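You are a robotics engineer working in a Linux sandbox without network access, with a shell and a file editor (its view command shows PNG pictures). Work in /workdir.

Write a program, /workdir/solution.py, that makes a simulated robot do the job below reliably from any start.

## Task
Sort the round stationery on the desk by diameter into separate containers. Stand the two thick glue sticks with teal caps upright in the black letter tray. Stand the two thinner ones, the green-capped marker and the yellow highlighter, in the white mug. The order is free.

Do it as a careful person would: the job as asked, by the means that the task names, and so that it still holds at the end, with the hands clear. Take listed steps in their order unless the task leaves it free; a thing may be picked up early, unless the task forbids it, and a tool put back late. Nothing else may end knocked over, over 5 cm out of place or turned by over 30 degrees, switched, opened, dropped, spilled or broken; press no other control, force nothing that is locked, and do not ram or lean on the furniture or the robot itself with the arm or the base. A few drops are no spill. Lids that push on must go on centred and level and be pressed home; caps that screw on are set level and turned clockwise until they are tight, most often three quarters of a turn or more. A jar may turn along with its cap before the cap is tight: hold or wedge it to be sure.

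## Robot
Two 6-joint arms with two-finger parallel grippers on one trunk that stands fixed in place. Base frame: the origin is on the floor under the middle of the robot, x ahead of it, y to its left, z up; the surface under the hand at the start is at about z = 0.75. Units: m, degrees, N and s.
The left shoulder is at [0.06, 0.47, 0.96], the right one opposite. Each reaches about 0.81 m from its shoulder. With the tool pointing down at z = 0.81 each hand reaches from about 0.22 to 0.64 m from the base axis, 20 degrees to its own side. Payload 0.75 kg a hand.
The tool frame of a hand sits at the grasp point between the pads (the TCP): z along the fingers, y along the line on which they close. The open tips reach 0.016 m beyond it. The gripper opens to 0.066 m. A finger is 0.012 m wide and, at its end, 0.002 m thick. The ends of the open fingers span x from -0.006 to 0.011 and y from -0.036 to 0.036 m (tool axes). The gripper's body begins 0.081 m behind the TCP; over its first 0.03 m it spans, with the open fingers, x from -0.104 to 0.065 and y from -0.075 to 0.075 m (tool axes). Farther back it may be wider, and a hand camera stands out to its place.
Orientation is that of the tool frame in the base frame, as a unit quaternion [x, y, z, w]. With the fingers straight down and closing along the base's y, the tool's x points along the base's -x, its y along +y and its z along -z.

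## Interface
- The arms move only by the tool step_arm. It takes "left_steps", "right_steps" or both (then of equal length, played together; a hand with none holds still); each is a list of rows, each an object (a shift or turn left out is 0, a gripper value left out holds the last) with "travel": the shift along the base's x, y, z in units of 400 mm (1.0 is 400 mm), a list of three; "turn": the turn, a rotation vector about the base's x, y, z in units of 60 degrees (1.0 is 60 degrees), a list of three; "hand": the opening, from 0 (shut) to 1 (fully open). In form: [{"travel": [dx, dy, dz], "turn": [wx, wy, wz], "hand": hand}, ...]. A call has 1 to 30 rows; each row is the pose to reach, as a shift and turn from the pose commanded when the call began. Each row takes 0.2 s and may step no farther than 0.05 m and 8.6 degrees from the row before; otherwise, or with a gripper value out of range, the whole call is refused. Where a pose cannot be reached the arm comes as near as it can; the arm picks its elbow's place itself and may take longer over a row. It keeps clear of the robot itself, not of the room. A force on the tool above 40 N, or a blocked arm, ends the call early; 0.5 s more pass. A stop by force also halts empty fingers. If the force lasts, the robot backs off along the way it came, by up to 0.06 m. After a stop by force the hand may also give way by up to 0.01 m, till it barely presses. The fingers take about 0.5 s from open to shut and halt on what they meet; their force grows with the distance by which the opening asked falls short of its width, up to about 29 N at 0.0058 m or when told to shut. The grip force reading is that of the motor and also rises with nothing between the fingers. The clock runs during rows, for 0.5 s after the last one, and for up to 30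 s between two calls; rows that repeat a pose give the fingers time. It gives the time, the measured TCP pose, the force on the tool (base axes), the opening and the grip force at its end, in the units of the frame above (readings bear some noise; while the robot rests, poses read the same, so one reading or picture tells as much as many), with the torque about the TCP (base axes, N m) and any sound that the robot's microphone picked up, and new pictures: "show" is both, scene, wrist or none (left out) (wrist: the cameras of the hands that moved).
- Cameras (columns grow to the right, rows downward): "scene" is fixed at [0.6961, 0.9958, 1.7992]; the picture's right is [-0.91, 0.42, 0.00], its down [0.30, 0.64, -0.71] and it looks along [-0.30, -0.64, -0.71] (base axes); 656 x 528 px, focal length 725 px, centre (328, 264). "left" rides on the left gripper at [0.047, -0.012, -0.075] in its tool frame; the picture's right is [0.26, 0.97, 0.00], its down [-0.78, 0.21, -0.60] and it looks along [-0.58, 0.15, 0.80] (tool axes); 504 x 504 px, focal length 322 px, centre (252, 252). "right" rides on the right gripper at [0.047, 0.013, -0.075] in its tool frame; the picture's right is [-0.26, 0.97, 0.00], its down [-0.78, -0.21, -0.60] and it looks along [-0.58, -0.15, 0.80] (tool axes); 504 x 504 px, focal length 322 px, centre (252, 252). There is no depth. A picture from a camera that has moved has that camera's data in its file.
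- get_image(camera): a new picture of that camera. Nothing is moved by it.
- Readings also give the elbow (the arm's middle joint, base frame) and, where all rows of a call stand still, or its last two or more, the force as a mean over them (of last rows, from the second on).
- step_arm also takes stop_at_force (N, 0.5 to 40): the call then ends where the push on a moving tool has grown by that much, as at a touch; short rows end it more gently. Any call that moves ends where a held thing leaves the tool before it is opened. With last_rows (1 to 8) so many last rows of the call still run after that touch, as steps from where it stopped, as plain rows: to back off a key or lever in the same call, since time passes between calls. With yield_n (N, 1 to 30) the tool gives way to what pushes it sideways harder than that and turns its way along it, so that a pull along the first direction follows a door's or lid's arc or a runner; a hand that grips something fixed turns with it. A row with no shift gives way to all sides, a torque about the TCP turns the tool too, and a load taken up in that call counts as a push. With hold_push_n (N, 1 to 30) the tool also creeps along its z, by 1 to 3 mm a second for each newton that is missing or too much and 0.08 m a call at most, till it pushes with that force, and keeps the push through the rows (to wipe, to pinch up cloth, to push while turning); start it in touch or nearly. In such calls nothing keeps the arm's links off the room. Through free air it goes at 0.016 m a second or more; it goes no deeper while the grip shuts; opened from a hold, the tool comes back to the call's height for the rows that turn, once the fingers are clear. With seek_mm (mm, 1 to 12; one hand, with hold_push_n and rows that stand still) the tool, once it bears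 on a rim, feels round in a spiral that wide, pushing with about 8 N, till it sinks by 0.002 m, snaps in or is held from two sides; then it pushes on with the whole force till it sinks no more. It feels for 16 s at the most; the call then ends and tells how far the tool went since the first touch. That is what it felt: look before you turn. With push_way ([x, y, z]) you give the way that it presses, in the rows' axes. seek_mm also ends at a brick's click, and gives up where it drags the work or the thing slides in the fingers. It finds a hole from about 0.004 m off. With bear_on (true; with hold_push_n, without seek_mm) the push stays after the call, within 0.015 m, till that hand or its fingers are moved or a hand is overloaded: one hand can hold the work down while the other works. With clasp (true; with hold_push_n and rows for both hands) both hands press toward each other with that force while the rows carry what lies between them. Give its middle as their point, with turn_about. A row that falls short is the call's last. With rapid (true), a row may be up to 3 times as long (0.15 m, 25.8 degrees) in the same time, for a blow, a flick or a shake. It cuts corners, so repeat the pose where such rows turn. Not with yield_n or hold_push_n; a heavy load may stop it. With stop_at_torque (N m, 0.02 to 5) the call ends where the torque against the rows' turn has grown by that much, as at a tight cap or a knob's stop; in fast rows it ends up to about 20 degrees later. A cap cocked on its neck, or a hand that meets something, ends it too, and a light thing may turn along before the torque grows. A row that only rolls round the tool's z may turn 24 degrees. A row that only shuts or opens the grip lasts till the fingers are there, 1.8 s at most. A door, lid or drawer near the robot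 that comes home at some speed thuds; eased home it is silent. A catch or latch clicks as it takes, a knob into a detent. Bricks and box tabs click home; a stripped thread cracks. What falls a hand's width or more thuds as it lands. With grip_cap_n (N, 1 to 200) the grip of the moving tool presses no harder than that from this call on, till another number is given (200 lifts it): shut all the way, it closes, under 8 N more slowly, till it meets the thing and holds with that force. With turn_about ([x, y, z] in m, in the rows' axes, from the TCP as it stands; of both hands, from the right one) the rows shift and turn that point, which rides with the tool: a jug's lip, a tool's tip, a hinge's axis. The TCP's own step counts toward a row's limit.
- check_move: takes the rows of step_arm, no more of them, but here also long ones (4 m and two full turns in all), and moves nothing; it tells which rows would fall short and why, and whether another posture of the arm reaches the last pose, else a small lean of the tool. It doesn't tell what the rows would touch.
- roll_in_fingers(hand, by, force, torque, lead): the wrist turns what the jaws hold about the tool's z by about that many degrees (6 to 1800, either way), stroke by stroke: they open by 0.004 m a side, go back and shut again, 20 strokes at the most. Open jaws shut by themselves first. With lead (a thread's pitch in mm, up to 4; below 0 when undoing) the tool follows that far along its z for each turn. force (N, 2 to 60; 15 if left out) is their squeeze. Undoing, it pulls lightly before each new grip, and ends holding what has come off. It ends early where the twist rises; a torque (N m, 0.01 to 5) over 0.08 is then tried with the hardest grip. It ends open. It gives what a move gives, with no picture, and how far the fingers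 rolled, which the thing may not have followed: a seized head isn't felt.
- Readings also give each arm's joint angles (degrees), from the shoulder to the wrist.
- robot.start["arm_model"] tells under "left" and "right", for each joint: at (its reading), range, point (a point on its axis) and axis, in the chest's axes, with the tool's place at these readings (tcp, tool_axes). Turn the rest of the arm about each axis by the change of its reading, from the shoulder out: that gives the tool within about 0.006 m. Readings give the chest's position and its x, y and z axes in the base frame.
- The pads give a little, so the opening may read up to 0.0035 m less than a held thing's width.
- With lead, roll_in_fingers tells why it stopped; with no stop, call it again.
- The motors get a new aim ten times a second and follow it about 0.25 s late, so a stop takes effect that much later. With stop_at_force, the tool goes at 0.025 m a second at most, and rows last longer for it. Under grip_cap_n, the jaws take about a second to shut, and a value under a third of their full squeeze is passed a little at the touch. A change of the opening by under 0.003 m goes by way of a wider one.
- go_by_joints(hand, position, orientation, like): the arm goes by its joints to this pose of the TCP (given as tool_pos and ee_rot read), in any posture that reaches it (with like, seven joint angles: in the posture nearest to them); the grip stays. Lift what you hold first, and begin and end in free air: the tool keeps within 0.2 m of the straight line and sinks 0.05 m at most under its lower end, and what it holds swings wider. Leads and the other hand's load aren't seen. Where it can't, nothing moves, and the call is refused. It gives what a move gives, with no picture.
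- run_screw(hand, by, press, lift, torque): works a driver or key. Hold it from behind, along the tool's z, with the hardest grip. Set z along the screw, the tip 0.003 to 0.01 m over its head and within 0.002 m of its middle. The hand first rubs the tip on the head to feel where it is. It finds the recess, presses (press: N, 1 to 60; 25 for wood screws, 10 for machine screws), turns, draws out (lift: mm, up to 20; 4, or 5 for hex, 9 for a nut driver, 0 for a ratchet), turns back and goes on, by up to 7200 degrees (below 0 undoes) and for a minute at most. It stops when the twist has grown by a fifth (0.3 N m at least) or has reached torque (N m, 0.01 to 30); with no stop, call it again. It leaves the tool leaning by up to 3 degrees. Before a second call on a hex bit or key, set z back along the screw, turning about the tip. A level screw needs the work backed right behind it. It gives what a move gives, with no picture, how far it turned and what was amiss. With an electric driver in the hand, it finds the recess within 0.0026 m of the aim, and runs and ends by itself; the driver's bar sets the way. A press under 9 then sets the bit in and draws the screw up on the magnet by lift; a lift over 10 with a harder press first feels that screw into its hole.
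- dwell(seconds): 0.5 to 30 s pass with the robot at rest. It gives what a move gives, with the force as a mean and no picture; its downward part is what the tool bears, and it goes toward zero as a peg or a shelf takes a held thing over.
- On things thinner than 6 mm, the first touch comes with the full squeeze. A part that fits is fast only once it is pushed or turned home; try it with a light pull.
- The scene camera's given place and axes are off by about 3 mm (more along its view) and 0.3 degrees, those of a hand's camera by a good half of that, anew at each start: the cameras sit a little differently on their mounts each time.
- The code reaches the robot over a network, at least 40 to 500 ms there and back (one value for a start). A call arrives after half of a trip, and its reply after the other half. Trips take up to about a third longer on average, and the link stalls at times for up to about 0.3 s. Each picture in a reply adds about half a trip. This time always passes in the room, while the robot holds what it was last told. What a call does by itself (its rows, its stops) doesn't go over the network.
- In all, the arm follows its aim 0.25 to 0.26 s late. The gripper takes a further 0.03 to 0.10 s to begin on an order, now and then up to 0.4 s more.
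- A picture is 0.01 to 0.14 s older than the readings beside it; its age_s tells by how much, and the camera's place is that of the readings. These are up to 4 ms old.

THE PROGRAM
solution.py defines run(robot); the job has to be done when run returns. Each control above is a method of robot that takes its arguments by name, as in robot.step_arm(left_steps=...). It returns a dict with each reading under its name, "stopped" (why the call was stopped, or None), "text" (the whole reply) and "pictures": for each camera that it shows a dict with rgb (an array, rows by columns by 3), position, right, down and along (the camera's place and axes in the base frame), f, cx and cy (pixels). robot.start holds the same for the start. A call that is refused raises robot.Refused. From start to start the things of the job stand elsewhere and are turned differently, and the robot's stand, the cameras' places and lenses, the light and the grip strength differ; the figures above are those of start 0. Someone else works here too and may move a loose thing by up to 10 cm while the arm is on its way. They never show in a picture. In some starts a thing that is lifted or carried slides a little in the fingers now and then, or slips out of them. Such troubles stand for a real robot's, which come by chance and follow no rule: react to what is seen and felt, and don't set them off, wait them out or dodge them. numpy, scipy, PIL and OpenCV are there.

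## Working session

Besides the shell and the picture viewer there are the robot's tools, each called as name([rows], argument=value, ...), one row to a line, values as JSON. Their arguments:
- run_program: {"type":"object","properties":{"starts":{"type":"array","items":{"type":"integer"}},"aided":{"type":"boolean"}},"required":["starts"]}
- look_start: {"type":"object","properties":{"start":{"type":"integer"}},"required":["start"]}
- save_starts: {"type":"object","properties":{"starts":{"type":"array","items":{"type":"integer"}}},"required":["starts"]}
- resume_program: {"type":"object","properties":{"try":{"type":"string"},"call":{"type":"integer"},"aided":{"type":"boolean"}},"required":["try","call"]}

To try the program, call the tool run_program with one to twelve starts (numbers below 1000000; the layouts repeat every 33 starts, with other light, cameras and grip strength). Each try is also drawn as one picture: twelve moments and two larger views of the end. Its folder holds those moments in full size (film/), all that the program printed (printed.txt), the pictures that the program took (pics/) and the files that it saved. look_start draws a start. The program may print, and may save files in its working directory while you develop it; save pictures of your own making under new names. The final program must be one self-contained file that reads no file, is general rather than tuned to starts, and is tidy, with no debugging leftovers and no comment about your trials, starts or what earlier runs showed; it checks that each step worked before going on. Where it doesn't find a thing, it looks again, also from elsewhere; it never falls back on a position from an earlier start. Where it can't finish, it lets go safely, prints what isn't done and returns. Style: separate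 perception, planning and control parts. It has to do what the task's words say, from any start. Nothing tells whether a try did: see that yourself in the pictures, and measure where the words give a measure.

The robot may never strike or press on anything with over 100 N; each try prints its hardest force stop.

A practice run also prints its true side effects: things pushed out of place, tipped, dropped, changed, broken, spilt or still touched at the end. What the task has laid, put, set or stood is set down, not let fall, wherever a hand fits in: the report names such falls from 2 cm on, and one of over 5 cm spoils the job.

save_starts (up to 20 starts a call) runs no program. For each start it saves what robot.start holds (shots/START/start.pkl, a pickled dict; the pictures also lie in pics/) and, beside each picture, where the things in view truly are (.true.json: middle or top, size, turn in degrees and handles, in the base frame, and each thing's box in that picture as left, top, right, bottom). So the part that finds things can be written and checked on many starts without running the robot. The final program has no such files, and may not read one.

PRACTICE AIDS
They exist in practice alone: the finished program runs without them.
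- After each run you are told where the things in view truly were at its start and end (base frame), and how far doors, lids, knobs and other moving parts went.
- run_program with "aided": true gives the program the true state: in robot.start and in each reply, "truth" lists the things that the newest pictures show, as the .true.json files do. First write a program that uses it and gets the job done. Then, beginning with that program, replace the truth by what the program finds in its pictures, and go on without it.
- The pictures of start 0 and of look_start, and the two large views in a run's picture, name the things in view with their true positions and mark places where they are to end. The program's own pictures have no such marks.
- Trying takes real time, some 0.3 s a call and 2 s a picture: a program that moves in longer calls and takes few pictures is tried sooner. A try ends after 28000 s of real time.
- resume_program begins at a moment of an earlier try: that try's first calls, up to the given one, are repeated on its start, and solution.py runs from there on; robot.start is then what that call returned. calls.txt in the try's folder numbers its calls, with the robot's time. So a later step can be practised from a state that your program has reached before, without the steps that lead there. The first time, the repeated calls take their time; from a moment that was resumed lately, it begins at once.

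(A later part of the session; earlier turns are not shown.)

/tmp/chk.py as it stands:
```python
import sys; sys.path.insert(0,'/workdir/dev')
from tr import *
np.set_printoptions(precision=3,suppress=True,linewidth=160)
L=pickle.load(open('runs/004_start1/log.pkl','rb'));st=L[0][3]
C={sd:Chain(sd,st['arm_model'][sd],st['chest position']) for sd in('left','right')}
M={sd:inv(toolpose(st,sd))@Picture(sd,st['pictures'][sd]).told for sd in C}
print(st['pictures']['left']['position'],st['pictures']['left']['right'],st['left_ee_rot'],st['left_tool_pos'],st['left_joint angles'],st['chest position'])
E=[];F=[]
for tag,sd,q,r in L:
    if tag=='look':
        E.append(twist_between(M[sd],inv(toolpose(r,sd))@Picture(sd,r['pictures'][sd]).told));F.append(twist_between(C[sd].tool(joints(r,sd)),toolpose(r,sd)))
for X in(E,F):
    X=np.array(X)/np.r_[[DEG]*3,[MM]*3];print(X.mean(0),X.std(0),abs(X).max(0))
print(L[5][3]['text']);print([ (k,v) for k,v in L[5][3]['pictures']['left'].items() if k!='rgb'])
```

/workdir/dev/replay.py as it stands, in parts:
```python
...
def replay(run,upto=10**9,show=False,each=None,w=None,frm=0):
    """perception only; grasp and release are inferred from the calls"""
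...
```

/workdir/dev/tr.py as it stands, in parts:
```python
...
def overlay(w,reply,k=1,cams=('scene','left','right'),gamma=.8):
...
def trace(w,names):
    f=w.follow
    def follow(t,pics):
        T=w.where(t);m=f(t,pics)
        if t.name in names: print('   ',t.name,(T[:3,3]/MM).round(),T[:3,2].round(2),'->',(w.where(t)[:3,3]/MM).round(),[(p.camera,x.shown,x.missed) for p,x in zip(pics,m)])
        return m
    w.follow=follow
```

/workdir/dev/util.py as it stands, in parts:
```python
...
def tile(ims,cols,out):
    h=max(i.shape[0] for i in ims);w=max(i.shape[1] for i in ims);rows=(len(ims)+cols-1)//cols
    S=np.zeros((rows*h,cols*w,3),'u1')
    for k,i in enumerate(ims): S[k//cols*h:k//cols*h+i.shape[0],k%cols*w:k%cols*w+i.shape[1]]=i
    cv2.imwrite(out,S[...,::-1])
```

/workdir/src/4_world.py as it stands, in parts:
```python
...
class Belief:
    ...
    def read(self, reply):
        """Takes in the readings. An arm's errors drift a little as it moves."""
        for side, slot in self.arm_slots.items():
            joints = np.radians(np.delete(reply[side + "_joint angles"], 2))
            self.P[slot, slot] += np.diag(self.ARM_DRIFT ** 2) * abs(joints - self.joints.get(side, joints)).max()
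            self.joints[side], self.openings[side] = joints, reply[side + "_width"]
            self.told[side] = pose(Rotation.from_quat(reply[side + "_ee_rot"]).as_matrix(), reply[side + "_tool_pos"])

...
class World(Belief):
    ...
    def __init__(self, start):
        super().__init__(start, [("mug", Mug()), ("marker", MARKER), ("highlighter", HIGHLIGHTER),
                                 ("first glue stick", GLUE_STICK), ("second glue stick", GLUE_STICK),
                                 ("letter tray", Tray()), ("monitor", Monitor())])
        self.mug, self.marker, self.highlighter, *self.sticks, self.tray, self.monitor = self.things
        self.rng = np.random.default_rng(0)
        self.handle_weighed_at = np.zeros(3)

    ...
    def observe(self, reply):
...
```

run_program(starts=[16,17,18,19,20,21,22,23,24,25,26,39], aided=true)

```text
start 16: the program ran to its end; ended at 329 s after 116 calls; force stops 0; side effects: none; picture: runs/014_start16/film.png
truly, at the start (base frame, m): glue stick middle [0.444, 0.153, 0.798], turned -85.0 degrees; tray top [0.476, 0.389, 0.754], turned 77.0 degrees; glue stick middle [0.496, -0.035, 0.798], turned -127.0 degrees; marker pen middle [0.415, -0.075, 0.759], turned 129.0 degrees; mug middle [0.625, -0.115, 0.797], turned -56.0 degrees; highlighter middle [0.536, -0.291, 0.758], turned -37.0 degrees; right monitor power key middle [0.649, -0.167, 0.866], slid to -0.0 (shut 0.0, open 0.002); right monitor brighter key middle [0.675, -0.168, 0.867], slid to -0.0 (shut 0.0, open 0.002); letter tray middle [0.476, 0.389, 0.782], turned 77.0 degrees; right monitor dimmer key middle [0.697, -0.169, 0.868], slid to -0.0 (shut 0.0, open 0.002)
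truly, at the end (base frame, m): glue stick middle [0.541, 0.344, 0.802], turned -10.0 degrees; tray top [0.476, 0.389, 0.754], turned 77.0 degrees; glue stick middle [0.477, 0.391, 0.802], turned 21.0 degrees; marker pen middle [0.631, -0.114, 0.823], turned 14.0 degrees; mug middle [0.625, -0.115, 0.797], turned -56.0 degrees; highlighter middle [0.626, -0.093, 0.815], turned 0.0 degrees
truly, parts that move: right monitor power key slides from 0 (shut) to 2 (open) mm: -0 at the start, -0 to -0 on the way, -0 at the end; right monitor brighter key slides from 0 (shut) to 2 (open) mm: -0 at the start, -0 to -0 on the way, -0 at the end; right monitor dimmer key slides from 0 (shut) to 2 (open) mm: -0 at the start, -0 to -0 on the way, -0 at the end; right monitor screen turns from 0 (shut) to 12 (open) degrees: 1.6 at the start, 1.6 to 1.6 on the way, 1.6 at the end; right monitor tilt joint turns from -5 (shut) to 22 (open) degrees: 0 at the start, 0 to 0 on the way, 0 at the end; right monitor height slide slides from 0 (shut) to 100 (open) mm: 46.7 at the start, 46.7 to 46.7 on the way, 46.7 at the end; right mouse wheel turns from 0 (shut) to 360 (open) degrees: 0 at the start, 0 to 0 on the way, 0 at the end; right mouse left button slides from 0 (shut) to 1 (open) mm: -0 at the start, -0 to -0 on the way, -0 at the end
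[32] SLID -1.6deg [ 0.2  0.  -0.9]
[116] Done: the glue sticks stand in the letter tray and the pens in the mug.

start 17: the program ran to its end; ended at 244 s after 105 calls; force stops 0; side effects: none; picture: runs/014_start17/film.png
truly, at the start (base frame, m): glue stick middle [0.424, 0.101, 0.798], turned 73.0 degrees; tray top [0.422, 0.362, 0.754], turned -90.0 degrees; glue stick middle [0.508, -0.022, 0.798], turned 114.0 degrees; marker pen middle [0.383, 0.004, 0.759], turned -149.0 degrees; mug middle [0.414, -0.169, 0.797], turned -145.0 degrees; highlighter middle [0.551, -0.298, 0.758], turned -62.0 degrees; right monitor power key middle [0.599, -0.217, 0.866], slid to -0.0 (shut 0.0, open 0.002); right monitor brighter key middle [0.625, -0.218, 0.867], slid to -0.0 (shut 0.0, open 0.002); right monitor dimmer key middle [0.647, -0.219, 0.868], slid to -0.0 (shut 0.0, open 0.002)
truly, at the end (base frame, m): glue stick middle [0.494, 0.333, 0.802], turned -167.0 degrees; tray top [0.422, 0.362, 0.754], turned -90.0 degrees; glue stick middle [0.421, 0.361, 0.802], turned -171.0 degrees; marker pen middle [0.408, -0.166, 0.824], turned 7.0 degrees; mug middle [0.414, -0.169, 0.797], turned -145.0 degrees; highlighter middle [0.434, -0.169, 0.815], turned -75.0 degrees; right monitor power key middle [0.599, -0.217, 0.866], slid to -0.0 (shut 0.0, open 0.002); letter tray middle [0.422, 0.362, 0.782], turned -90.0 degrees
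truly, parts that move: right monitor power key slides from 0 (shut) to 2 (open) mm: -0 at the start, -0 to -0 on the way, -0 at the end; right monitor brighter key slides from 0 (shut) to 2 (open) mm: -0 at the start, -0 to -0 on the way, -0 at the end; right monitor dimmer key slides from 0 (shut) to 2 (open) mm: -0 at the start, -0 to -0 on the way, -0 at the end; right monitor screen turns from 0 (shut) to 12 (open) degrees: 1.6 at the start, 1.6 to 1.6 on the way, 1.6 at the end; right monitor tilt joint turns from -5 (shut) to 22 (open) degrees: 0 at the start, 0 to 0 on the way, 0 at the end; right mouse left button slides from 0 (shut) to 1 (open) mm: -0 at the start, -0 to -0 on the way, -0 at the end; right mouse right button slides from 0 (shut) to 1 (open) mm: -0 at the start, -0 to -0 on the way, -0 at the end
[105] Done: the glue sticks stand in the letter tray and the pens in the mug.

start 18: the program ran to its end; ended at 292 s after 108 calls; force stops 0; side effects: none; picture: runs/014_start18/film.png
truly, at the start (base frame, m): glue stick middle [0.416, 0.1, 0.798], turned -75.0 degrees; tray top [0.457, 0.443, 0.754], turned 7.0 degrees; glue stick middle [0.434, 0.154, 0.798], turned -16.0 degrees; marker pen middle [0.348, -0.143, 0.759], turned 81.0 degrees; mug middle [0.544, -0.063, 0.797], turned -30.0 degrees; highlighter middle [0.499, -0.295, 0.758], turned -149.0 degrees; right monitor power key middle [0.599, -0.167, 0.866], slid to -0.0 (shut 0.0, open 0.002); right monitor brighter key middle [0.625, -0.168, 0.867], slid to -0.0 (shut 0.0, open 0.002)
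truly, at the end (base frame, m): glue stick middle [0.478, 0.513, 0.802], turned -58.0 degrees; tray top [0.457, 0.443, 0.754], turned 7.0 degrees; glue stick middle [0.456, 0.441, 0.802], turned -1.0 degrees; marker pen middle [0.534, -0.034, 0.823], turned 25.0 degrees; mug middle [0.544, -0.063, 0.797], turned -30.0 degrees; highlighter middle [0.542, -0.052, 0.815], turned 33.0 degrees
truly, parts that move: right monitor power key slides from 0 (shut) to 2 (open) mm: -0 at the start, -0 to -0 on the way, -0 at the end; right monitor brighter key slides from 0 (shut) to 2 (open) mm: -0 at the start, -0 to -0 on the way, -0 at the end; right monitor dimmer key slides from 0 (shut) to 2 (open) mm: -0 at the start, -0 to -0 on the way, -0 at the end; folder cover turns from 0 (shut) to 180 (open) degrees: 180 at the start, 180 to 180 on the way, 180 at the end; right monitor tilt joint turns from -5 (shut) to 22 (open) degrees: 0 at the start, 0 to 0 on the way, 0 at the end; stapler arm turns from 0 (shut) to 9 (open) degrees: -0 at the start, -0 to -0 on the way, -0 at the end; right monitor height slide slides from 0 (shut) to 100 (open) mm: 46.7 at the start, 46.7 to 46.7 on the way, 46.7 at the end; right monitor screen turns from 0 (shut) to 12 (open) degrees: 1.6 at the start, 1.6 to 1.6 on the way, 1.6 at the end
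[108] Done: the glue sticks stand in the letter tray and the pens in the mug.

start 19: the program ran to its end; ended at 287 s after 116 calls; force stops 0; side effects: none; picture: runs/014_start19/film.png
truly, at the start (base frame, m): glue stick middle [0.463, -0.023, 0.798], turned 139.0 degrees; tray top [0.385, 0.304, 0.754], turned 3.0 degrees; glue stick middle [0.528, 0.0, 0.798], turned 56.0 degrees; marker pen middle [0.336, -0.141, 0.759], turned 65.0 degrees; mug middle [0.436, -0.288, 0.797], turned -166.0 degrees; highlighter middle [0.312, -0.423, 0.758], turned 108.0 degrees; right monitor power key middle [0.599, -0.267, 0.866], slid to -0.0 (shut 0.0, open 0.002); right monitor brighter key middle [0.625, -0.268, 0.867], slid to -0.0 (shut 0.0, open 0.002); right monitor dimmer key middle [0.647, -0.269, 0.868], slid to -0.0 (shut 0.0, open 0.002); letter tray middle [0.385, 0.304, 0.782], turned 3.0 degrees; right monitor cord middle [0.647, -0.49, 0.796]; right monitor tilt joint middle [0.818, -0.327, 1.012], turned to 0.0 degrees (shut -5.0, open 22.0); right monitor screen middle [0.82, -0.298, 1.002], turned to 1.6 degrees (shut 0.0, open 12.0); right monitor height slide middle [0.83, -0.346, 1.012], slid to 0.0467 (shut 0.0, open 0.1)
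truly, at the end (base frame, m): glue stick middle [0.41, 0.376, 0.802], turned 79.0 degrees; tray top [0.385, 0.304, 0.754], turned 3.0 degrees; glue stick middle [0.384, 0.301, 0.802], turned 40.0 degrees; marker pen middle [0.444, -0.302, 0.823], turned -88.0 degrees; mug middle [0.436, -0.288, 0.797], turned -165.0 degrees; highlighter middle [0.455, -0.267, 0.817], turned 121.0 degrees; letter tray middle [0.385, 0.304, 0.782], turned 3.0 degrees; right monitor power key middle [0.599, -0.267, 0.866], slid to -0.0 (shut 0.0, open 0.002)
truly, parts that move: right monitor power key slides from 0 (shut) to 2 (open) mm: -0 at the start, -0 to -0 on the way, -0 at the end; right monitor brighter key slides from 0 (shut) to 2 (open) mm: -0 at the start, -0 to -0 on the way, -0 at the end; right monitor dimmer key slides from 0 (shut) to 2 (open) mm: -0 at the start, -0 to -0 on the way, -0 at the end; right monitor tilt joint turns from -5 (shut) to 22 (open) degrees: 0 at the start, 0 to 0 on the way, 0 at the end; right monitor screen turns from 0 (shut) to 12 (open) degrees: 1.6 at the start, 1.6 to 1.6 on the way, 1.6 at the end; right monitor height slide slides from 0 (shut) to 100 (open) mm: 46.7 at the start, 46.7 to 46.7 on the way, 46.7 at the end; right mouse right button slides from 0 (shut) to 1 (open) mm: -0 at the start, -0 to -0 on the way, -0 at the end; right mouse left button slides from 0 (shut) to 1 (open) mm: -0 at the start, -0 to -0 on the way, -0 at the end
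[66] the highlighter is not where it was
[116] Done: the glue sticks stand in the letter tray and the pens in the mug.

start 20: the program ran to its end; ended at 329 s after 130 calls; force stops 0; side effects: none; picture: runs/014_start20/film.png
truly, at the start (base frame, m): glue stick middle [0.395, 0.133, 0.798], turned 157.0 degrees; tray top [0.459, 0.478, 0.754], turned -4.0 degrees; glue stick middle [0.552, 0.208, 0.798], turned 85.0 degrees; marker pen middle [0.389, -0.091, 0.759], turned 148.0 degrees; mug middle [0.425, 0.034, 0.797], turned 108.0 degrees; highlighter middle [0.475, -0.226, 0.758], turned 21.0 degrees; right monitor power key middle [0.649, -0.167, 0.866], slid to -0.0 (shut 0.0, open 0.002)
truly, at the end (base frame, m): glue stick middle [0.461, 0.476, 0.802], turned -159.0 degrees; tray top [0.459, 0.478, 0.754], turned -4.0 degrees; glue stick middle [0.436, 0.55, 0.802], turned 70.0 degrees; marker pen middle [0.425, -0.004, 0.824], turned -137.0 degrees; mug middle [0.425, 0.034, 0.797], turned 108.0 degrees; highlighter middle [0.433, 0.026, 0.813], turned 12.0 degrees
truly, parts that move: right monitor power key slides from 0 (shut) to 2 (open) mm: -0 at the start, -0 to -0 on the way, -0 at the end; right monitor brighter key slides from 0 (shut) to 2 (open) mm: -0 at the start, -0 to -0 on the way, -0 at the end; right monitor dimmer key slides from 0 (shut) to 2 (open) mm: -0 at the start, -0 to -0 on the way, -0 at the end; folder cover turns from 0 (shut) to 180 (open) degrees: 180 at the start, 180 to 180 on the way, 180 at the end; right monitor screen turns from 0 (shut) to 12 (open) degrees: 1.6 at the start, 1.6 to 1.6 on the way, 1.6 at the end; right mouse right button slides from 0 (shut) to 1 (open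) mm: -0 at the start, -0 to -0 on the way, -0 at the end; right mouse left button slides from 0 (shut) to 1 (open) mm: -0 at the start, -0 to -0 on the way, -0 at the end
[23] SLID -0.1deg [0.3 0.  2.2]
[25] SLID 0.1deg [0.3 0.  2.8]
[66] the highlighter is not where it was
[78] the right arm was stopped in row 9 (right hand): the held thing left the tool; the commanded pose is now the m
[78] the highlighter slipped out of the hand
[130] Done: the glue sticks stand in the letter tray and the pens in the mug.

start 21: the program ran to its end; ended at 301 s after 124 calls; force stops 0; side effects: none; picture: runs/014_start21/film.png
truly, at the start (base frame, m): glue stick middle [0.354, 0.019, 0.798], turned 103.0 degrees; tray top [0.47, 0.38, 0.754], turned 149.0 degrees; glue stick middle [0.587, -0.014, 0.798], turned 151.0 degrees; marker pen middle [0.387, -0.084, 0.759], turned 159.0 degrees; mug middle [0.551, -0.149, 0.797], turned 83.0 degrees; highlighter middle [0.47, -0.287, 0.758], turned 83.0 degrees; letter tray middle [0.47, 0.38, 0.782], turned 149.0 degrees; right monitor power key middle [0.649, -0.167, 0.866], slid to -0.0 (shut 0.0, open 0.002); right monitor brighter key middle [0.675, -0.168, 0.867], slid to -0.0 (shut 0.0, open 0.002); right monitor dimmer key middle [0.697, -0.169, 0.868], slid to -0.0 (shut 0.0, open 0.002)
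truly, at the end (base frame, m): glue stick middle [0.471, 0.378, 0.802], turned 164.0 degrees; tray top [0.47, 0.38, 0.754], turned 149.0 degrees; glue stick middle [0.532, 0.424, 0.802], turned 105.0 degrees; marker pen middle [0.572, -0.171, 0.824], turned 82.0 degrees; mug middle [0.551, -0.149, 0.797], turned 83.0 degrees; highlighter middle [0.554, -0.156, 0.815], turned -120.0 degrees
truly, parts that move: right monitor power key slides from 0 (shut) to 2 (open) mm: -0 at the start, -0 to -0 on the way, -0 at the end; right monitor brighter key slides from 0 (shut) to 2 (open) mm: -0 at the start, -0 to -0 on the way, -0 at the end; right monitor dimmer key slides from 0 (shut) to 2 (open) mm: -0 at the start, -0 to -0 on the way, -0 at the end; right monitor screen turns from 0 (shut) to 12 (open) degrees: 1.6 at the start, 1.6 to 1.6 on the way, 1.6 at the end; right monitor tilt joint turns from -5 (shut) to 22 (open) degrees: 0 at the start, 0 to 0 on the way, 0 at the end; right monitor height slide slides from 0 (shut) to 100 (open) mm: 46.7 at the start, 46.7 to 46.7 on the way, 46.7 at the end; stapler arm turns from 0 (shut) to 9 (open) degrees: -0 at the start, -0 to -0 on the way, -0 at the end; right mouse left button slides from 0 (shut) to 1 (open) mm: -0 at the start, -0 to -0 on the way, -0 at the end
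[124] Done: the glue sticks stand in the letter tray and the pens in the mug.

start 22: the program ran to its end; ended at 302 s after 116 calls; force stops 0; side effects: none; picture: runs/014_start22/film.png
truly, at the start (base frame, m): glue stick middle [0.369, -0.033, 0.798], turned -85.0 degrees; tray top [0.376, 0.274, 0.754], turned -178.0 degrees; glue stick middle [0.409, -0.082, 0.798], turned -163.0 degrees; marker pen middle [0.315, -0.158, 0.759], turned -111.0 degrees; mug middle [0.522, -0.075, 0.797], turned 6.0 degrees; highlighter middle [0.475, -0.292, 0.758], turned 42.0 degrees; letter tray middle [0.376, 0.274, 0.782], turned -178.0 degrees; right monitor power key middle [0.599, -0.267, 0.866], slid to -0.0 (shut 0.0, open 0.002); right monitor brighter key middle [0.625, -0.268, 0.867], slid to -0.0 (shut 0.0, open 0.002); right monitor dimmer key middle [0.647, -0.269, 0.868], slid to -0.0 (shut 0.0, open 0.002)
truly, at the end (base frame, m): glue stick middle [0.408, 0.207, 0.802], turned 34.0 degrees; tray top [0.376, 0.274, 0.754], turned -178.0 degrees; glue stick middle [0.376, 0.279, 0.802], turned -73.0 degrees; marker pen middle [0.489, -0.093, 0.823], turned 177.0 degrees; mug middle [0.522, -0.075, 0.797], turned 6.0 degrees; highlighter middle [0.517, -0.073, 0.815], turned 172.0 degrees; letter tray middle [0.376, 0.274, 0.782], turned -178.0 degrees; right monitor power key middle [0.599, -0.267, 0.866], slid to -0.0 (shut 0.0, open 0.002); right monitor brighter key middle [0.625, -0.268, 0.867], slid to -0.0 (shut 0.0, open 0.002)
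truly, parts that move: right monitor power key slides from 0 (shut) to 2 (open) mm: -0 at the start, -0 to -0 on the way, -0 at the end; right monitor brighter key slides from 0 (shut) to 2 (open) mm: -0 at the start, -0 to -0 on the way, -0 at the end; right monitor dimmer key slides from 0 (shut) to 2 (open) mm: -0 at the start, -0 to -0 on the way, -0 at the end; right monitor screen turns from 0 (shut) to 12 (open) degrees: 1.6 at the start, 1.6 to 1.6 on the way, 1.6 at the end; right monitor height slide slides from 0 (shut) to 100 (open) mm: 46.7 at the start, 46.7 to 46.7 on the way, 46.7 at the end; right mouse left button slides from 0 (shut) to 1 (open) mm: -0 at the start, -0 to -0 on the way, -0 at the end; right mouse right button slides from 0 (shut) to 1 (open) mm: -0 at the start, -0 to -0 on the way, -0 at the end
[116] Done: the glue sticks stand in the letter tray and the pens in the mug.

start 23: the program ran to its end; ended at 247 s after 108 calls; force stops 0; side effects: none; picture: runs/014_start23/film.png
truly, at the start (base frame, m): glue stick middle [0.446, -0.017, 0.798], turned 1.0 degrees; tray top [0.42, 0.309, 0.754], turned 23.0 degrees; glue stick middle [0.444, 0.047, 0.798], turned -171.0 degrees; marker pen middle [0.307, -0.179, 0.759], turned 94.0 degrees; mug middle [0.415, -0.192, 0.797], turned 115.0 degrees; highlighter middle [0.33, -0.309, 0.758], turned -23.0 degrees; letter tray middle [0.42, 0.309, 0.782], turned 23.0 degrees
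truly, at the end (base frame, m): glue stick middle [0.422, 0.305, 0.802], turned -13.0 degrees; tray top [0.42, 0.309, 0.754], turned 23.0 degrees; glue stick middle [0.424, 0.384, 0.802], turned -170.0 degrees; marker pen middle [0.404, -0.208, 0.822], turned 156.0 degrees; mug middle [0.415, -0.192, 0.797], turned 115.0 degrees; highlighter middle [0.436, -0.216, 0.816], turned -74.0 degrees; letter tray middle [0.42, 0.309, 0.782], turned 23.0 degrees
truly, parts that move: right monitor power key slides from 0 (shut) to 2 (open) mm: -0 at the start, -0 to -0 on the way, -0 at the end; right monitor brighter key slides from 0 (shut) to 2 (open) mm: -0 at the start, -0 to -0 on the way, -0 at the end; right monitor dimmer key slides from 0 (shut) to 2 (open) mm: -0 at the start, -0 to -0 on the way, -0 at the end; right monitor screen turns from 0 (shut) to 12 (open) degrees: 1.6 at the start, 1.6 to 1.6 on the way, 1.6 at the end; right monitor tilt joint turns from -5 (shut) to 22 (open) degrees: 0 at the start, 0 to 0 on the way, 0 at the end; right monitor height slide slides from 0 (shut) to 100 (open) mm: 46.7 at the start, 46.7 to 46.7 on the way, 46.7 at the end
[108] Done: the glue sticks stand in the letter tray and the pens in the mug.

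start 24: the program ran to its end; ended at 268 s after 109 calls; force stops 0; side effects: none; picture: runs/014_start24/film.png
truly, at the start (base frame, m): glue stick middle [0.393, 0.079, 0.798], turned -58.0 degrees; tray top [0.52, 0.32, 0.754], turned 0.0 degrees; glue stick middle [0.595, 0.104, 0.798], turned -43.0 degrees; marker pen middle [0.36, -0.037, 0.759], turned -100.0 degrees; mug middle [0.516, -0.035, 0.797], turned 48.0 degrees; highlighter middle [0.569, -0.346, 0.758], turned 77.0 degrees
truly, at the end (base frame, m): glue stick middle [0.488, 0.386, 0.802], turned -10.0 degrees; tray top [0.52, 0.32, 0.754], turned 0.0 degrees; glue stick middle [0.52, 0.318, 0.802], turned -73.0 degrees; marker pen middle [0.49, -0.061, 0.824], turned 64.0 degrees; mug middle [0.516, -0.035, 0.797], turned 48.0 degrees; highlighter middle [0.514, -0.054, 0.815], turned 134.0 degrees
truly, parts that move: right monitor dimmer key slides from 0 (shut) to 2 (open) mm: -0 at the start, -0 to -0 on the way, -0 at the end; right monitor brighter key slides from 0 (shut) to 2 (open) mm: -0 at the start, -0 to -0 on the way, -0 at the end; right monitor screen turns from 0 (shut) to 12 (open) degrees: 1.6 at the start, 1.6 to 1.6 on the way, 1.6 at the end; right monitor power key slides from 0 (shut) to 2 (open) mm: -0 at the start, -0 to -0 on the way, -0 at the end; folder cover turns from 0 (shut) to 180 (open) degrees: 180 at the start, 180 to 180 on the way, 180 at the end; stapler arm turns from 0 (shut) to 9 (open) degrees: -0 at the start, -0 to -0 on the way, -0 at the end; right monitor tilt joint turns from -5 (shut) to 22 (open) degrees: 0 at the start, 0 to 0 on the way, 0 at the end; right mouse left button slides from 0 (shut) to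 1 (open) mm: -0 at the start, -0 to -0 on the way, -0 at the end
[109] Done: the glue sticks stand in the letter tray and the pens in the mug.

start 25: the program ran to its end; ended at 256 s after 119 calls; force stops 0; side effects: none; picture: runs/014_start25/film.png
truly, at the start (base frame, m): glue stick middle [0.44, -0.026, 0.798], turned 22.0 degrees; tray top [0.451, 0.358, 0.754], turned 175.0 degrees; glue stick middle [0.529, 0.083, 0.798], turned -169.0 degrees; marker pen middle [0.396, -0.157, 0.759], turned -163.0 degrees; mug middle [0.551, -0.091, 0.797], turned -143.0 degrees; highlighter middle [0.536, -0.338, 0.758], turned 148.0 degrees; right monitor power key middle [0.599, -0.217, 0.866], slid to -0.0 (shut 0.0, open 0.002); right monitor brighter key middle [0.625, -0.218, 0.867], slid to -0.0 (shut 0.0, open 0.002); letter tray middle [0.451, 0.358, 0.782], turned 175.0 degrees
truly, at the end (base frame, m): glue stick middle [0.453, 0.359, 0.802], turned 111.0 degrees; tray top [0.451, 0.358, 0.754], turned 175.0 degrees; glue stick middle [0.415, 0.29, 0.802], turned -94.0 degrees; marker pen middle [0.571, -0.102, 0.823], turned -14.0 degrees; mug middle [0.551, -0.091, 0.797], turned -143.0 degrees; highlighter middle [0.579, -0.08, 0.815], turned -31.0 degrees
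truly, parts that move: right monitor power key slides from 0 (shut) to 2 (open) mm: -0 at the start, -0 to -0 on the way, -0 at the end; right monitor brighter key slides from 0 (shut) to 2 (open) mm: -0 at the start, -0 to -0 on the way, -0 at the end; right monitor dimmer key slides from 0 (shut) to 2 (open) mm: -0 at the start, -0 to -0 on the way, -0 at the end; right monitor screen turns from 0 (shut) to 12 (open) degrees: 1.6 at the start, 1.6 to 1.6 on the way, 1.6 at the end; right monitor tilt joint turns from -5 (shut) to 22 (open) degrees: 0 at the start, 0 to 0 on the way, 0 at the end; right monitor height slide slides from 0 (shut) to 100 (open) mm: 46.7 at the start, 46.7 to 46.7 on the way, 46.7 at the end; right mouse left button slides from 0 (shut) to 1 (open) mm: -0 at the start, -0 to -0 on the way, -0 at the end; right mouse right button slides from 0 (shut) to 1 (open) mm: -0 at the start, -0 to -0 on the way, -0 at the end
[91] the marker is not where it was
[119] Done: the glue sticks stand in the letter tray and the pens in the mug.

start 26: the program ran to its end; ended at 285 s after 101 calls; force stops 0; side effects: none; picture: runs/014_start26/film.png
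truly, at the start (base frame, m): glue stick middle [0.306, 0.109, 0.798], turned -125.0 degrees; tray top [0.416, 0.364, 0.754], turned -180.0 degrees; glue stick middle [0.367, 0.057, 0.798], turned -40.0 degrees; marker pen middle [0.327, -0.136, 0.759], turned -29.0 degrees; mug middle [0.506, -0.054, 0.797], turned 144.0 degrees; highlighter middle [0.377, -0.404, 0.758], turned -63.0 degrees; letter tray middle [0.416, 0.364, 0.782], turned -180.0 degrees
truly, at the end (base frame, m): glue stick middle [0.418, 0.361, 0.802], turned -79.0 degrees; tray top [0.416, 0.364, 0.754], turned -180.0 degrees; glue stick middle [0.448, 0.431, 0.802], turned -100.0 degrees; marker pen middle [0.537, -0.075, 0.822], turned 24.0 degrees; mug middle [0.506, -0.054, 0.797], turned 144.0 degrees; highlighter middle [0.528, -0.057, 0.815], turned 22.0 degrees; letter tray middle [0.416, 0.364, 0.782], turned -180.0 degrees
truly, parts that move: right monitor power key slides from 0 (shut) to 2 (open) mm: -0 at the start, -0 to -0 on the way, -0 at the end; right monitor brighter key slides from 0 (shut) to 2 (open) mm: -0 at the start, -0 to -0 on the way, -0 at the end; right monitor dimmer key slides from 0 (shut) to 2 (open) mm: -0 at the start, -0 to -0 on the way, -0 at the end; stapler arm turns from 0 (shut) to 9 (open) degrees: -0 at the start, -0 to -0 on the way, -0 at the end; right monitor tilt joint turns from -5 (shut) to 22 (open) degrees: 0 at the start, 0 to 0 on the way, 0 at the end; right monitor height slide slides from 0 (shut) to 100 (open) mm: 46.7 at the start, 46.7 to 46.7 on the way, 46.7 at the end; right monitor screen turns from 0 (shut) to 12 (open) degrees: 1.6 at the start, 1.6 to 1.6 on the way, 1.6 at the end; right mouse right button slides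 from 0 (shut) to 1 (open) mm: -0 at the start, -0 to -0 on the way, -0 at the end
[101] Done: the glue sticks stand in the letter tray and the pens in the mug.

start 39: the program ran to its end; ended at 245 s after 119 calls; force stops 0; side effects: none; picture: runs/014_start39/film.png
truly, at the start (base frame, m): glue stick middle [0.3, 0.232, 0.798], turned -145.0 degrees; tray top [0.419, 0.505, 0.754], turned 1.0 degrees; glue stick middle [0.541, 0.215, 0.798], turned -88.0 degrees; marker pen middle [0.374, 0.092, 0.759], turned -6.0 degrees; mug middle [0.455, -0.059, 0.797], turned 164.0 degrees; highlighter middle [0.423, -0.23, 0.758], turned -19.0 degrees; letter tray middle [0.419, 0.505, 0.782], turned 1.0 degrees; right monitor power key middle [0.599, -0.167, 0.866], slid to -0.0 (shut 0.0, open 0.002)
truly, at the end (base frame, m): glue stick middle [0.421, 0.504, 0.802], turned -100.0 degrees; tray top [0.419, 0.505, 0.754], turned 1.0 degrees; glue stick middle [0.387, 0.574, 0.802], turned -88.0 degrees; marker pen middle [0.474, -0.074, 0.819], turned -33.0 degrees; mug middle [0.455, -0.059, 0.797], turned 164.0 degrees; highlighter middle [0.485, -0.058, 0.816], turned 56.0 degrees
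truly, parts that move: right monitor power key slides from 0 (shut) to 2 (open) mm: -0 at the start, -0 to -0 on the way, -0 at the end; folder cover turns from 0 (shut) to 180 (open) degrees: 180 at the start, 180 to 180 on the way, 180 at the end; right monitor dimmer key slides from 0 (shut) to 2 (open) mm: -0 at the start, -0 to -0 on the way, -0 at the end; right monitor brighter key slides from 0 (shut) to 2 (open) mm: -0 at the start, -0 to -0 on the way, -0 at the end; right monitor tilt joint turns from -5 (shut) to 22 (open) degrees: 0 at the start, 0 to 0 on the way, 0 at the end; right monitor screen turns from 0 (shut) to 12 (open) degrees: 1.6 at the start, 1.6 to 1.6 on the way, 1.6 at the end; right monitor height slide slides from 0 (shut) to 100 (open) mm: 46.7 at the start, 46.7 to 46.7 on the way, 46.7 at the end; right mouse left button slides from 0 (shut) to 1 (open) mm: -0 at the start, -0 to -0 on the way, -0 at the end
[119] Done: the glue sticks stand in the letter tray and the pens in the mug.
```

```bash
cd /workdir; python3 dev/chk.py 014; for s in 16 17 18 19 20 21 22 23 24 25 26 39; do echo $s $(grep look runs/014_start$s/trace.txt | sed -n 3p | sed 's/mar:.*let:/let:/'); done; grep -c Traceback runs/014*/trace.txt | grep -v ':0'
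```

```text
014_start16 views 0 
014_start17 views 0 [78]hig:0,7,10S^14
014_start18 views 0 [23]mar:- [38]mar:- [58](mar ok)
014_start19 views 0 
014_start20 views 1 
014_start21 views 3 [83]hig:-
014_start22 views 0 [37] glide x1 miss [ 0.1  4.7 -4.2] 0.5deg
014_start23 views 0 
014_start24 views 0 [53]fir:-
014_start25 views 0 
014_start26 views 0 
014_start39 views 2 [116]mar:-3,-8,8R^28
16 [10] look 2s mug:4,-4,0LRS let:5,0,0LRS mon:(615,-167,750)LRS
17 [10] look 2s mug:-6,-9,1LRS let:-2,-5,0LRS mon:(556,-222,750)LRS
18 [10] look 2s mug:-3,-4,0LRS let:-5,-2,0LRS mon:(558,-168,750)LRS
19 [10] look 2s mug:-2,-4,0LRS let:1,0,0LRS mon:(561,-269,750)LS
20 [10] look 2s mug:-5,3,1LRS let:-2,3,0RS mon:(608,-164,750)LRS
21 [10] look 2s mug:2,0,1LRS let:1,3,0LRS mon:(614,-165,750)LRS
22 [10] look 2s mug:-4,-1,1LRS let:-3,1,0LRS mon:(554,-265,750)LS
23 [10] look 2s mug:-3,6,0LRS let:-3,4,0LRS mon:(559,-210,750)LRS
24 [10] look 2s mug:-4,0,1LRS let:-5,-1,0LRS mon:(607,-215,750)LRS
25 [10] look 2s mug:-3,-5,1LRS let:0,-2,0LRS mon:(558,-219,750)LRS
26 [10] look 3s mug:0,0,1LRS let:2,0,0LRS mon:(512,-215,750)LRS
39 [10] look 2s mug:-1,-4,0LRS let:5,-2,0RS mon:(562,-169,750)LRS
```

```bash
cd /workdir; grep -E "look|VIEW|PICK|SET|!!" runs/014_start21/trace.txt | sed -n '28,70p' | sed 's/ let:.*//' | cut -c1-150; echo; grep -E "look|VIEW|PICK|SET|!!" runs/014_start24/trace.txt | sed -n '17,30p' | sed 's/ let:.*//' | cut -c1-150; echo;  grep -E "look|VIEW|PICK|SET|!!" runs/014_start39/trace.txt | tail -12 | sed 's/ let:.*//' | cut -c1-150
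```

```text
 [64] look 0s mug:0,1,1S mar:-1,0,0LS hig:0,0,0LRS fir:1,2,1LS sec:1,2,1LS
 [66] look 0s mug:0,1,1S mar:-1,0,0LS hig:0,0,0LRS fir:1,2,1LS sec:2,2,1LS
 [68] look 1s mug:0,1,1S mar:-1,0,0LS hig@0,1,1LR fir:1,3,1LS sec:2,2,1LS
 [70] look 1s mug:0,1,1S mar:-1,0,0LS hig@0,2,2RS fir:1,3,1LS sec:2,2,1LS
[70] SET highlighter right cost 2.4 tilt 73 q [ 49  29  90 -86  59 113] route 2 open 27 at [ 552 -180  865] in mug 
 [73] look 1s mug:0,1,1S mar:-1,-1,0LS hig@1,0,2RS^170 fir:1,2,1LS sec:2,2,1LS
 [77] look 1s mug:0,1,1RS mar:-1,-1,0LS hig@1,0,1RS^169 fir:1,2,1LS sec:2,2,1LS
 [80] look 1s mug:0,1,1S mar:-1,-1,0LS hig@1,0,0^170 fir:1,2,1LS sec:2,2,1LS
 [83] look 1s mug:0,1,1S mar:-1,-1,0LS hig:- fir:1,2,1LS sec:2,2,1LS
 [86] look 1s mug:0,1,1LRS mar:0,-1,0LRS hig:-3,-3,1R^150 fir:1,2,1LS sec:2,2,1LS
[87] PICK marker right cost 4.0 tilt 30 q [ 77  31  79 -30  78 107] route 1 open 40 at [344 -68 768] in marker 
 [89] look 1s mug:0,1,1LRS mar:0,-1,0LRS hig:0,-1,0R^153 fir:1,2,1LS sec:1,2,1LS
 [91] look 1s mug:0,1,1LRS mar:0,-1,0LRS hig:0,-1,1R^153 fir:1,2,1LS sec:1,2,1LS
 [94] look 1s mug:0,1,1LS mar:0,-1,0RS hig:0,-1,1^153 fir:1,2,1LS sec:1,2,1LS
 [96] look 1s mug:0,1,1LS mar@-1,0,1RS hig:0,-1,1^153 fir:1,2,1LS sec:1,2,1LS
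 [98] look 1s mug:0,1,1LS mar@-1,0,1S hig:0,-1,1^153 fir:1,2,1LS sec:1,2,1LS
[98] SET marker right cost 4.0 tilt -66 q [13 26 85 74 57 80] route 2 open 28 at [ 565 -191  873] in mug 
 [101] look 2s mug:0,1,1LRS mar@-1,-1,2S^5 hig:0,-1,0R^154 fir:1,2,1LRS sec:1,1,1LS
 [103] look 2s mug:0,1,1LS mar@-1,-1,1R^4 hig:1,-1,0R^154 fir:1,2,0LS sec:2,1,1LS
 [105] look 2s mug:0,1,1LS mar@0,-1,1R^4 hig:1,-1,0R^154 fir:1,2,0LS sec:1,1,1LS
 [108] look 2s mug:0,1,1LRS mar:-1,0,1RS hig:1,-1,1R^153 fir:1,1,0LRS sec:1,1,1LS
 [111] look 1s mug:0,1,1LRS mar:-1,0,1RS hig:1,-1,0R^153 fir:1,1,0LS sec:1,1,1LS
[111] VIEW right [ 555. -157.  835.] True
 [114] look 1s mug:0,0,1LRS mar:-1,0,1RS hig:1,-1,0R^154 fir:1,1,0LS sec:2,1,1LS
[114] VIEW right [ 555. -157.  835.] True
 [117] look 1s mug:0,0,1LRS mar:-1,0,1RS hig:1,-1,0R^154 fir:1,1,0LS sec:2,1,1LS
[117] VIEW right [ 555. -157.  835.] True
 [121] look 3s mug:0,1,1LRS mar:-1,0,1RS hig:1,-1,0R^154 fir:1,1,0LS sec:2,1,1LS
[124] !! Done: the glue sticks stand in the letter tray and the pens in the mug.

 [40] look 0s mug:-4,0,1R mar:-4,-1,0LRS hig:-5,-2,0R fir:-4,0,1S sec:-5,0,1LRS
 [42] look 0s mug:-4,0,1R mar:-4,-1,0LRS hig:-5,-2,0R fir:-4,0,1S sec:-5,0,1L
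 [44] look 1s mug:-4,0,1R mar:-4,-1,0LRS hig:-5,-2,0R fir:-4,0,1S sec@-5,0,1L
 [46] look 1s mug:-4,0,1LRS mar:-4,-1,0S hig:-5,-2,0R fir:-4,0,1S sec@-6,0,1L
[46] SET second glue stick left cost 1.7 tilt 14 q [  6  12  94  13  66 -58] route 1 open 44 at [487 387 834] in letter tray 
 [48] look 1s mug:-4,0,1RS mar:-4,-1,0RS hig:-5,-2,0RS fir:-4,0,1S sec@-5,0,1L
 [50] look 1s mug:-4,0,1RS mar:-4,-1,0RS hig:-5,-2,0R fir:-4,0,1 sec@-5,0,1L
 [53] look 1s mug:-4,0,1R mar:-4,-1,0RS hig:-5,-2,0R fir:- sec@-4,0,2L
 [57] look 1s mug:-4,0,1RS mar:-4,-1,0RS hig:-5,-2,0R fir:-4,-1,0L sec:-4,1,1LS
[60] PICK highlighter right cost 5.3 tilt 23 q [ -5  28  85  25  66 -92] route 1 open 39 at [ 555 -387  768] in highlighter 
 [62] look 1s mug:-4,0,1LS mar:-4,-1,0LS hig:-4,-2,0LRS fir:-3,0,1LS sec:-4,1,1LS
 [64] look 1s mug:-4,0,1LS mar:-4,-1,0LS hig:-4,-2,0LRS fir:-3,0,1LS sec:-4,1,1LS
 [66] look 0s mug:-4,0,1LS mar:-4,-1,0LS hig:-4,-2,0LRS fir:-3,0,1LS sec:-4,1,1LS
 [68] look 1s mug:-4,0,1LS mar:-4,-1,0LS hig@-4,-2,-1LRS fir:-3,0,1LS sec:-4,1,1LS

 [95] look 0s mug:-1,-4,0RS mar:2,-2,0LRS hig:1,-4,-1R^23 fir:4,-3,1S sec:5,-2,1S
 [97] look 0s mug:-1,-4,0R mar:2,-2,0LRS hig:1,-4,-1R^23 fir:4,-3,1S sec:5,-2,1S
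 [99] look 0s mug:-1,-4,0R mar:2,-2,0LS hig:1,-4,-1R^23 fir:4,-3,1S sec:5,-2,1S
 [101] look 1s mug:-1,-4,0R mar@2,-1,1LS hig:1,-4,-1R^23 fir:4,-3,1S sec:5,-2,1S
 [103] look 1s mug:-1,-4,0RS mar@2,-1,0LS hig:1,-4,-1R^23 fir:4,-3,1S sec:5,-2,1S
[103] SET marker left cost 3.4 tilt 80 q [  45   35   79  111   32 -120] route 1 open 28 at [455 -75 874] in mug 
 [106] look 1s mug:-1,-4,0RS mar@2,-5,1LRS^9 hig:1,-4,-1RS^23 fir:4,-3,1S sec:5,-2,1S
 [110] look 1s mug:-1,-4,0R mar@1,-5,1L^9 hig:1,-4,-1R^23 fir:4,-3,1S sec:5,-2,1S
 [113] look 1s mug:-1,-4,0R mar@1,-5,1L^9 hig:1,-4,-1R^23 fir:4,-3,1S sec:5,-2,1S
 [116] look 0s mug:-1,-4,0R mar:-3,-11,9R^28 hig:0,-3,-1R^23 fir:3,-2,1S sec:4,-2,1S
 [119] look 1s mug:-2,-4,0LRS mar:1,-5,-1LRS^30 hig:0,-4,-1LRS^23 fir:3,-3,1S sec:4,-2,1S
[119] !! Done: the glue sticks stand in the letter tray and the pens in the mug.
```

View /workdir/runs/014_start20/film.png

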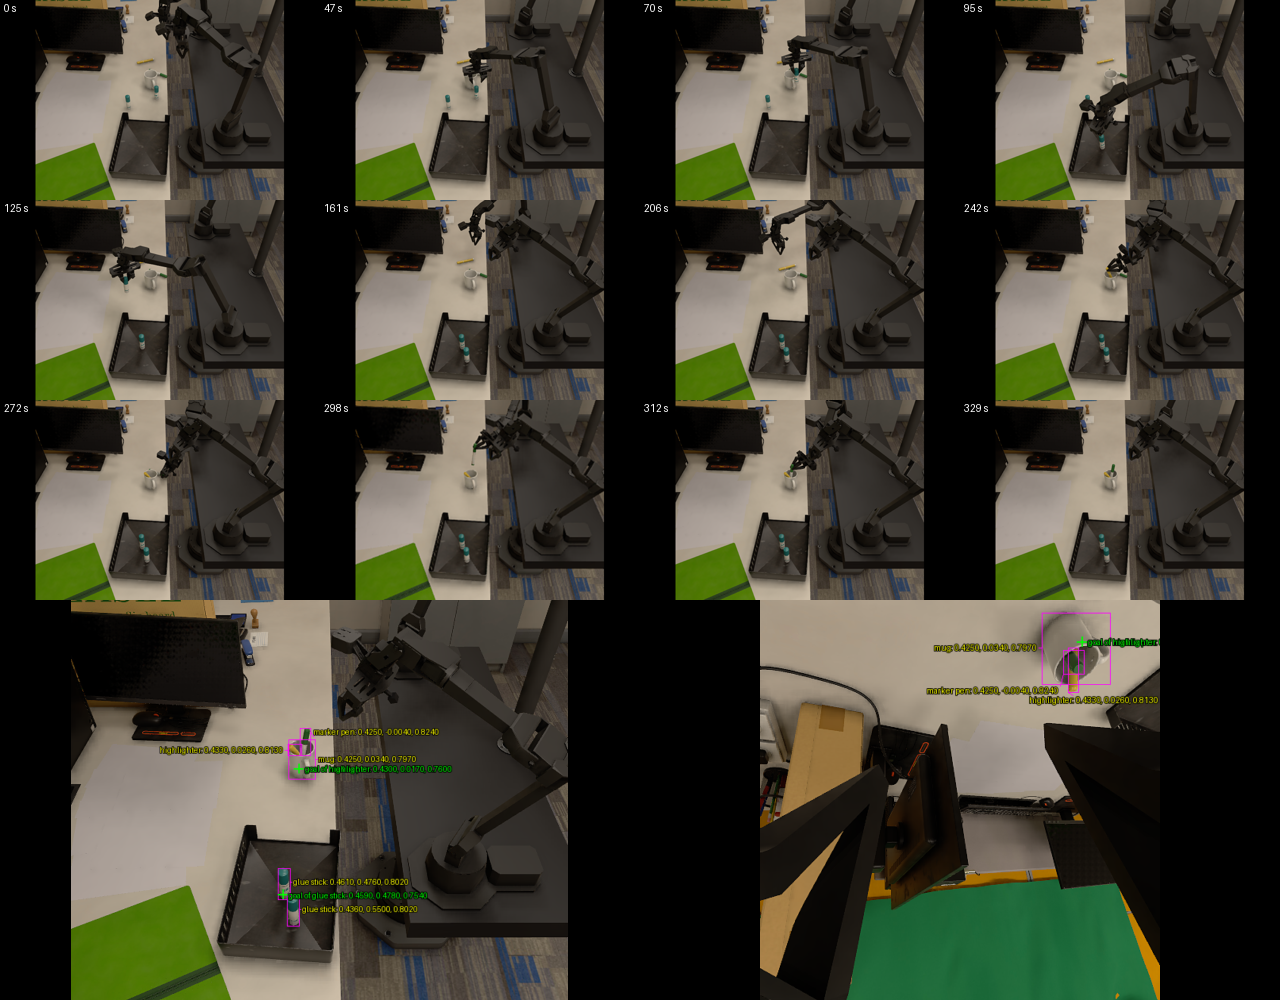

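```bash
cd /workdir; grep -H "!!" runs/01[234]*/trace.txt | grep -v Done | cut -c1-130; cd dev; cat > t_a.py <<'E'
from replay import *
from replay import _short
ims=[]
for run,K,name in (('014_start18',23,'marker'),('014_start24',53,'first glue stick')):
    def each(w,k,r):
        if k==K:
            w.read(r);ims.extend(overlay(w,r));trace(w,[name]);w.observe(r);return True
    replay(run,K,False,each)
tile(ims,3,'a.png')
E
OMP_NUM_THREADS=1 python3 t_a.py | cut -c1-170 | head -30
```

```text
runs/012_start1/trace.txt:[92] !! SLID -9.4deg [-2.9  0.   7.3]
runs/012_start2/trace.txt:[18] !! SLID -3.7deg [ 2.3  0.  -0.1]
runs/012_start2/trace.txt:[57] !! the highlighter is not where it was
runs/012_start2/trace.txt:[73] !! the highlighter slipped out of the hand
runs/012_start2/trace.txt:[94] !! SLID 3.1deg [-0.9  0.   1. ]
runs/012_start2/trace.txt:[116] !! SLID 5.8deg [ 1.5  0.  -1. ]
runs/012_start3/trace.txt:[18] !! SLID -0.7deg [3.  0.  6.1]
runs/013_start0/trace.txt:[46] !! the letter tray is not where it was
runs/013_start11/trace.txt:[55] !! the highlighter is not where it was
runs/013_start12/trace.txt:[89] !! SLID 7.8deg [6.  0.  8.5]
runs/013_start13/trace.txt:[68] !! SLID -2.4deg [ 2.4  0.  -0.4]
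runs/013_start14/trace.txt:[23] !! the monitor is not to be seen
runs/013_start4/trace.txt:[57] !! the highlighter is not where it was
runs/013_start5/trace.txt:[42] !! SLID -0.1deg [0.6 0.  2. ]
runs/013_start5/trace.txt:[69] !! the right arm was stopped in row 9 (right hand): the held thing left the tool; the commanded pos
runs/013_start5/trace.txt:[69] !! the highlighter slipped out of the hand
runs/013_start9/trace.txt:[17] !! SLID -1.0deg [1.5 0.  0.6]
runs/013_start9/trace.txt:[96] !! SLID 0.1deg [0.4 0.  4.3]
runs/014_start16/trace.txt:[32] !! SLID -1.6deg [ 0.2  0.  -0.9]
runs/014_start19/trace.txt:[66] !! the highlighter is not where it was
runs/014_start20/trace.txt:[23] !! SLID -0.1deg [0.3 0.  2.2]
runs/014_start20/trace.txt:[25] !! SLID 0.1deg [0.3 0.  2.8]
runs/014_start20/trace.txt:[66] !! the highlighter is not where it was
runs/014_start20/trace.txt:[78] !! the right arm was stopped in row 9 (right hand): the held thing left the tool; the commanded po
runs/014_start20/trace.txt:[78] !! the highlighter slipped out of the hand
runs/014_start25/trace.txt:[91] !! the marker is not where it was
    marker [ 343. -146.  759.] [0.15 0.99 0.  ] -> [ 343. -146.  759.] [('scene', 0, 18), ('left', 0, 0), ('right', 0, 0)]
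    marker [615. 682. 759.] [-0.94 -0.34  0.  ] -> [615. 682. 759.] [('scene', 13, 21)]
    marker [615. 682. 759.] [-0.94 -0.34  0.  ] -> [615. 682. 759.] [('scene', 13, 21)]
    first glue stick [516. 318. 803.] [0. 0. 1.] -> [516. 318. 803.] [('scene', 0, 0), ('left', 0, 15), ('right', 0, 3)]
    first glue stick [484. 389. 802.] [0. 0. 1.] -> [484. 389. 802.] [('scene', 0, 0)]
    first glue stick [543. 316. 766.] [-0.64  0.77  0.  ] -> [543. 316. 766.] [('scene', 0, 0)]
    first glue stick [526. 306. 766.] [-0.17  0.98  0.  ] -> [526. 306. 766.] [('scene', 0, 0)]
    first glue stick [547. 366. 766.] [-0.87 -0.5   0.  ] -> [547. 366. 766.] [('scene', 0, 0)]
    first glue stick [498. 336. 766.] [0.87 0.5  0.  ] -> [498. 336. 766.] [('scene', 0, 0)]
    first glue stick [543. 316. 766.] [-0.64  0.77  0.  ] -> [543. 316. 766.] [('scene', 0, 0)]
    first glue stick [526. 306. 766.] [-0.17  0.98  0.  ] -> [526. 306. 766.] [('scene', 0, 0)]
    first glue stick [488. 387. 802.] [0. 0. 1.] -> [488. 387. 802.] [('left', 0, 11)]
    first glue stick [513. 313. 802.] [0. 0. 1.] -> [513. 313. 802.] [('left', 0, 12)]
    first glue stick [542. 327. 766.] [-0.5   0.87  0.  ] -> [542. 327. 766.] [('left', 0, 0)]
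    first glue stick [592. 127. 766.] [0.34 0.94 0.  ] -> [592. 127. 766.] [('left', 0, 3)]
    first glue stick [542. 327. 766.] [-0.5   0.87  0.  ] -> [542. 327. 766.] [('left', 0, 0)]
    first glue stick [592. 127. 766.] [0.34 0.94 0.  ] -> [592. 127. 766.] [('left', 0, 8)]
    first glue stick [518. 317. 802.] [0. 0. 1.] -> [518. 317. 802.] [('right', 0, 4)]
    first glue stick [545. 432. 766.] [ 0.34 -0.94  0.  ] -> [545. 432. 766.] [('right', 0, 6)]
    first glue stick [555. 371. 766.] [0. 1. 0.] -> [555. 371. 766.] [('right', 0, 9)]
    first glue stick [520. 387. 766.] [0.77 0.64 0.  ] -> [520. 387. 766.] [('right', 0, 8)]
    first glue stick [567. 378. 766.] [-0.5   0.87  0.  ] -> [567. 378. 766.] [('right', 0, 7)]
    first glue stick [545. 432. 766.] [ 0.34 -0.94  0.  ] -> [545. 432. 766.] [('right', 0, 6)]
    first glue stick [555. 371. 766.] [0. 1. 0.] -> [555. 371. 766.] [('right', 0, 11)]
```

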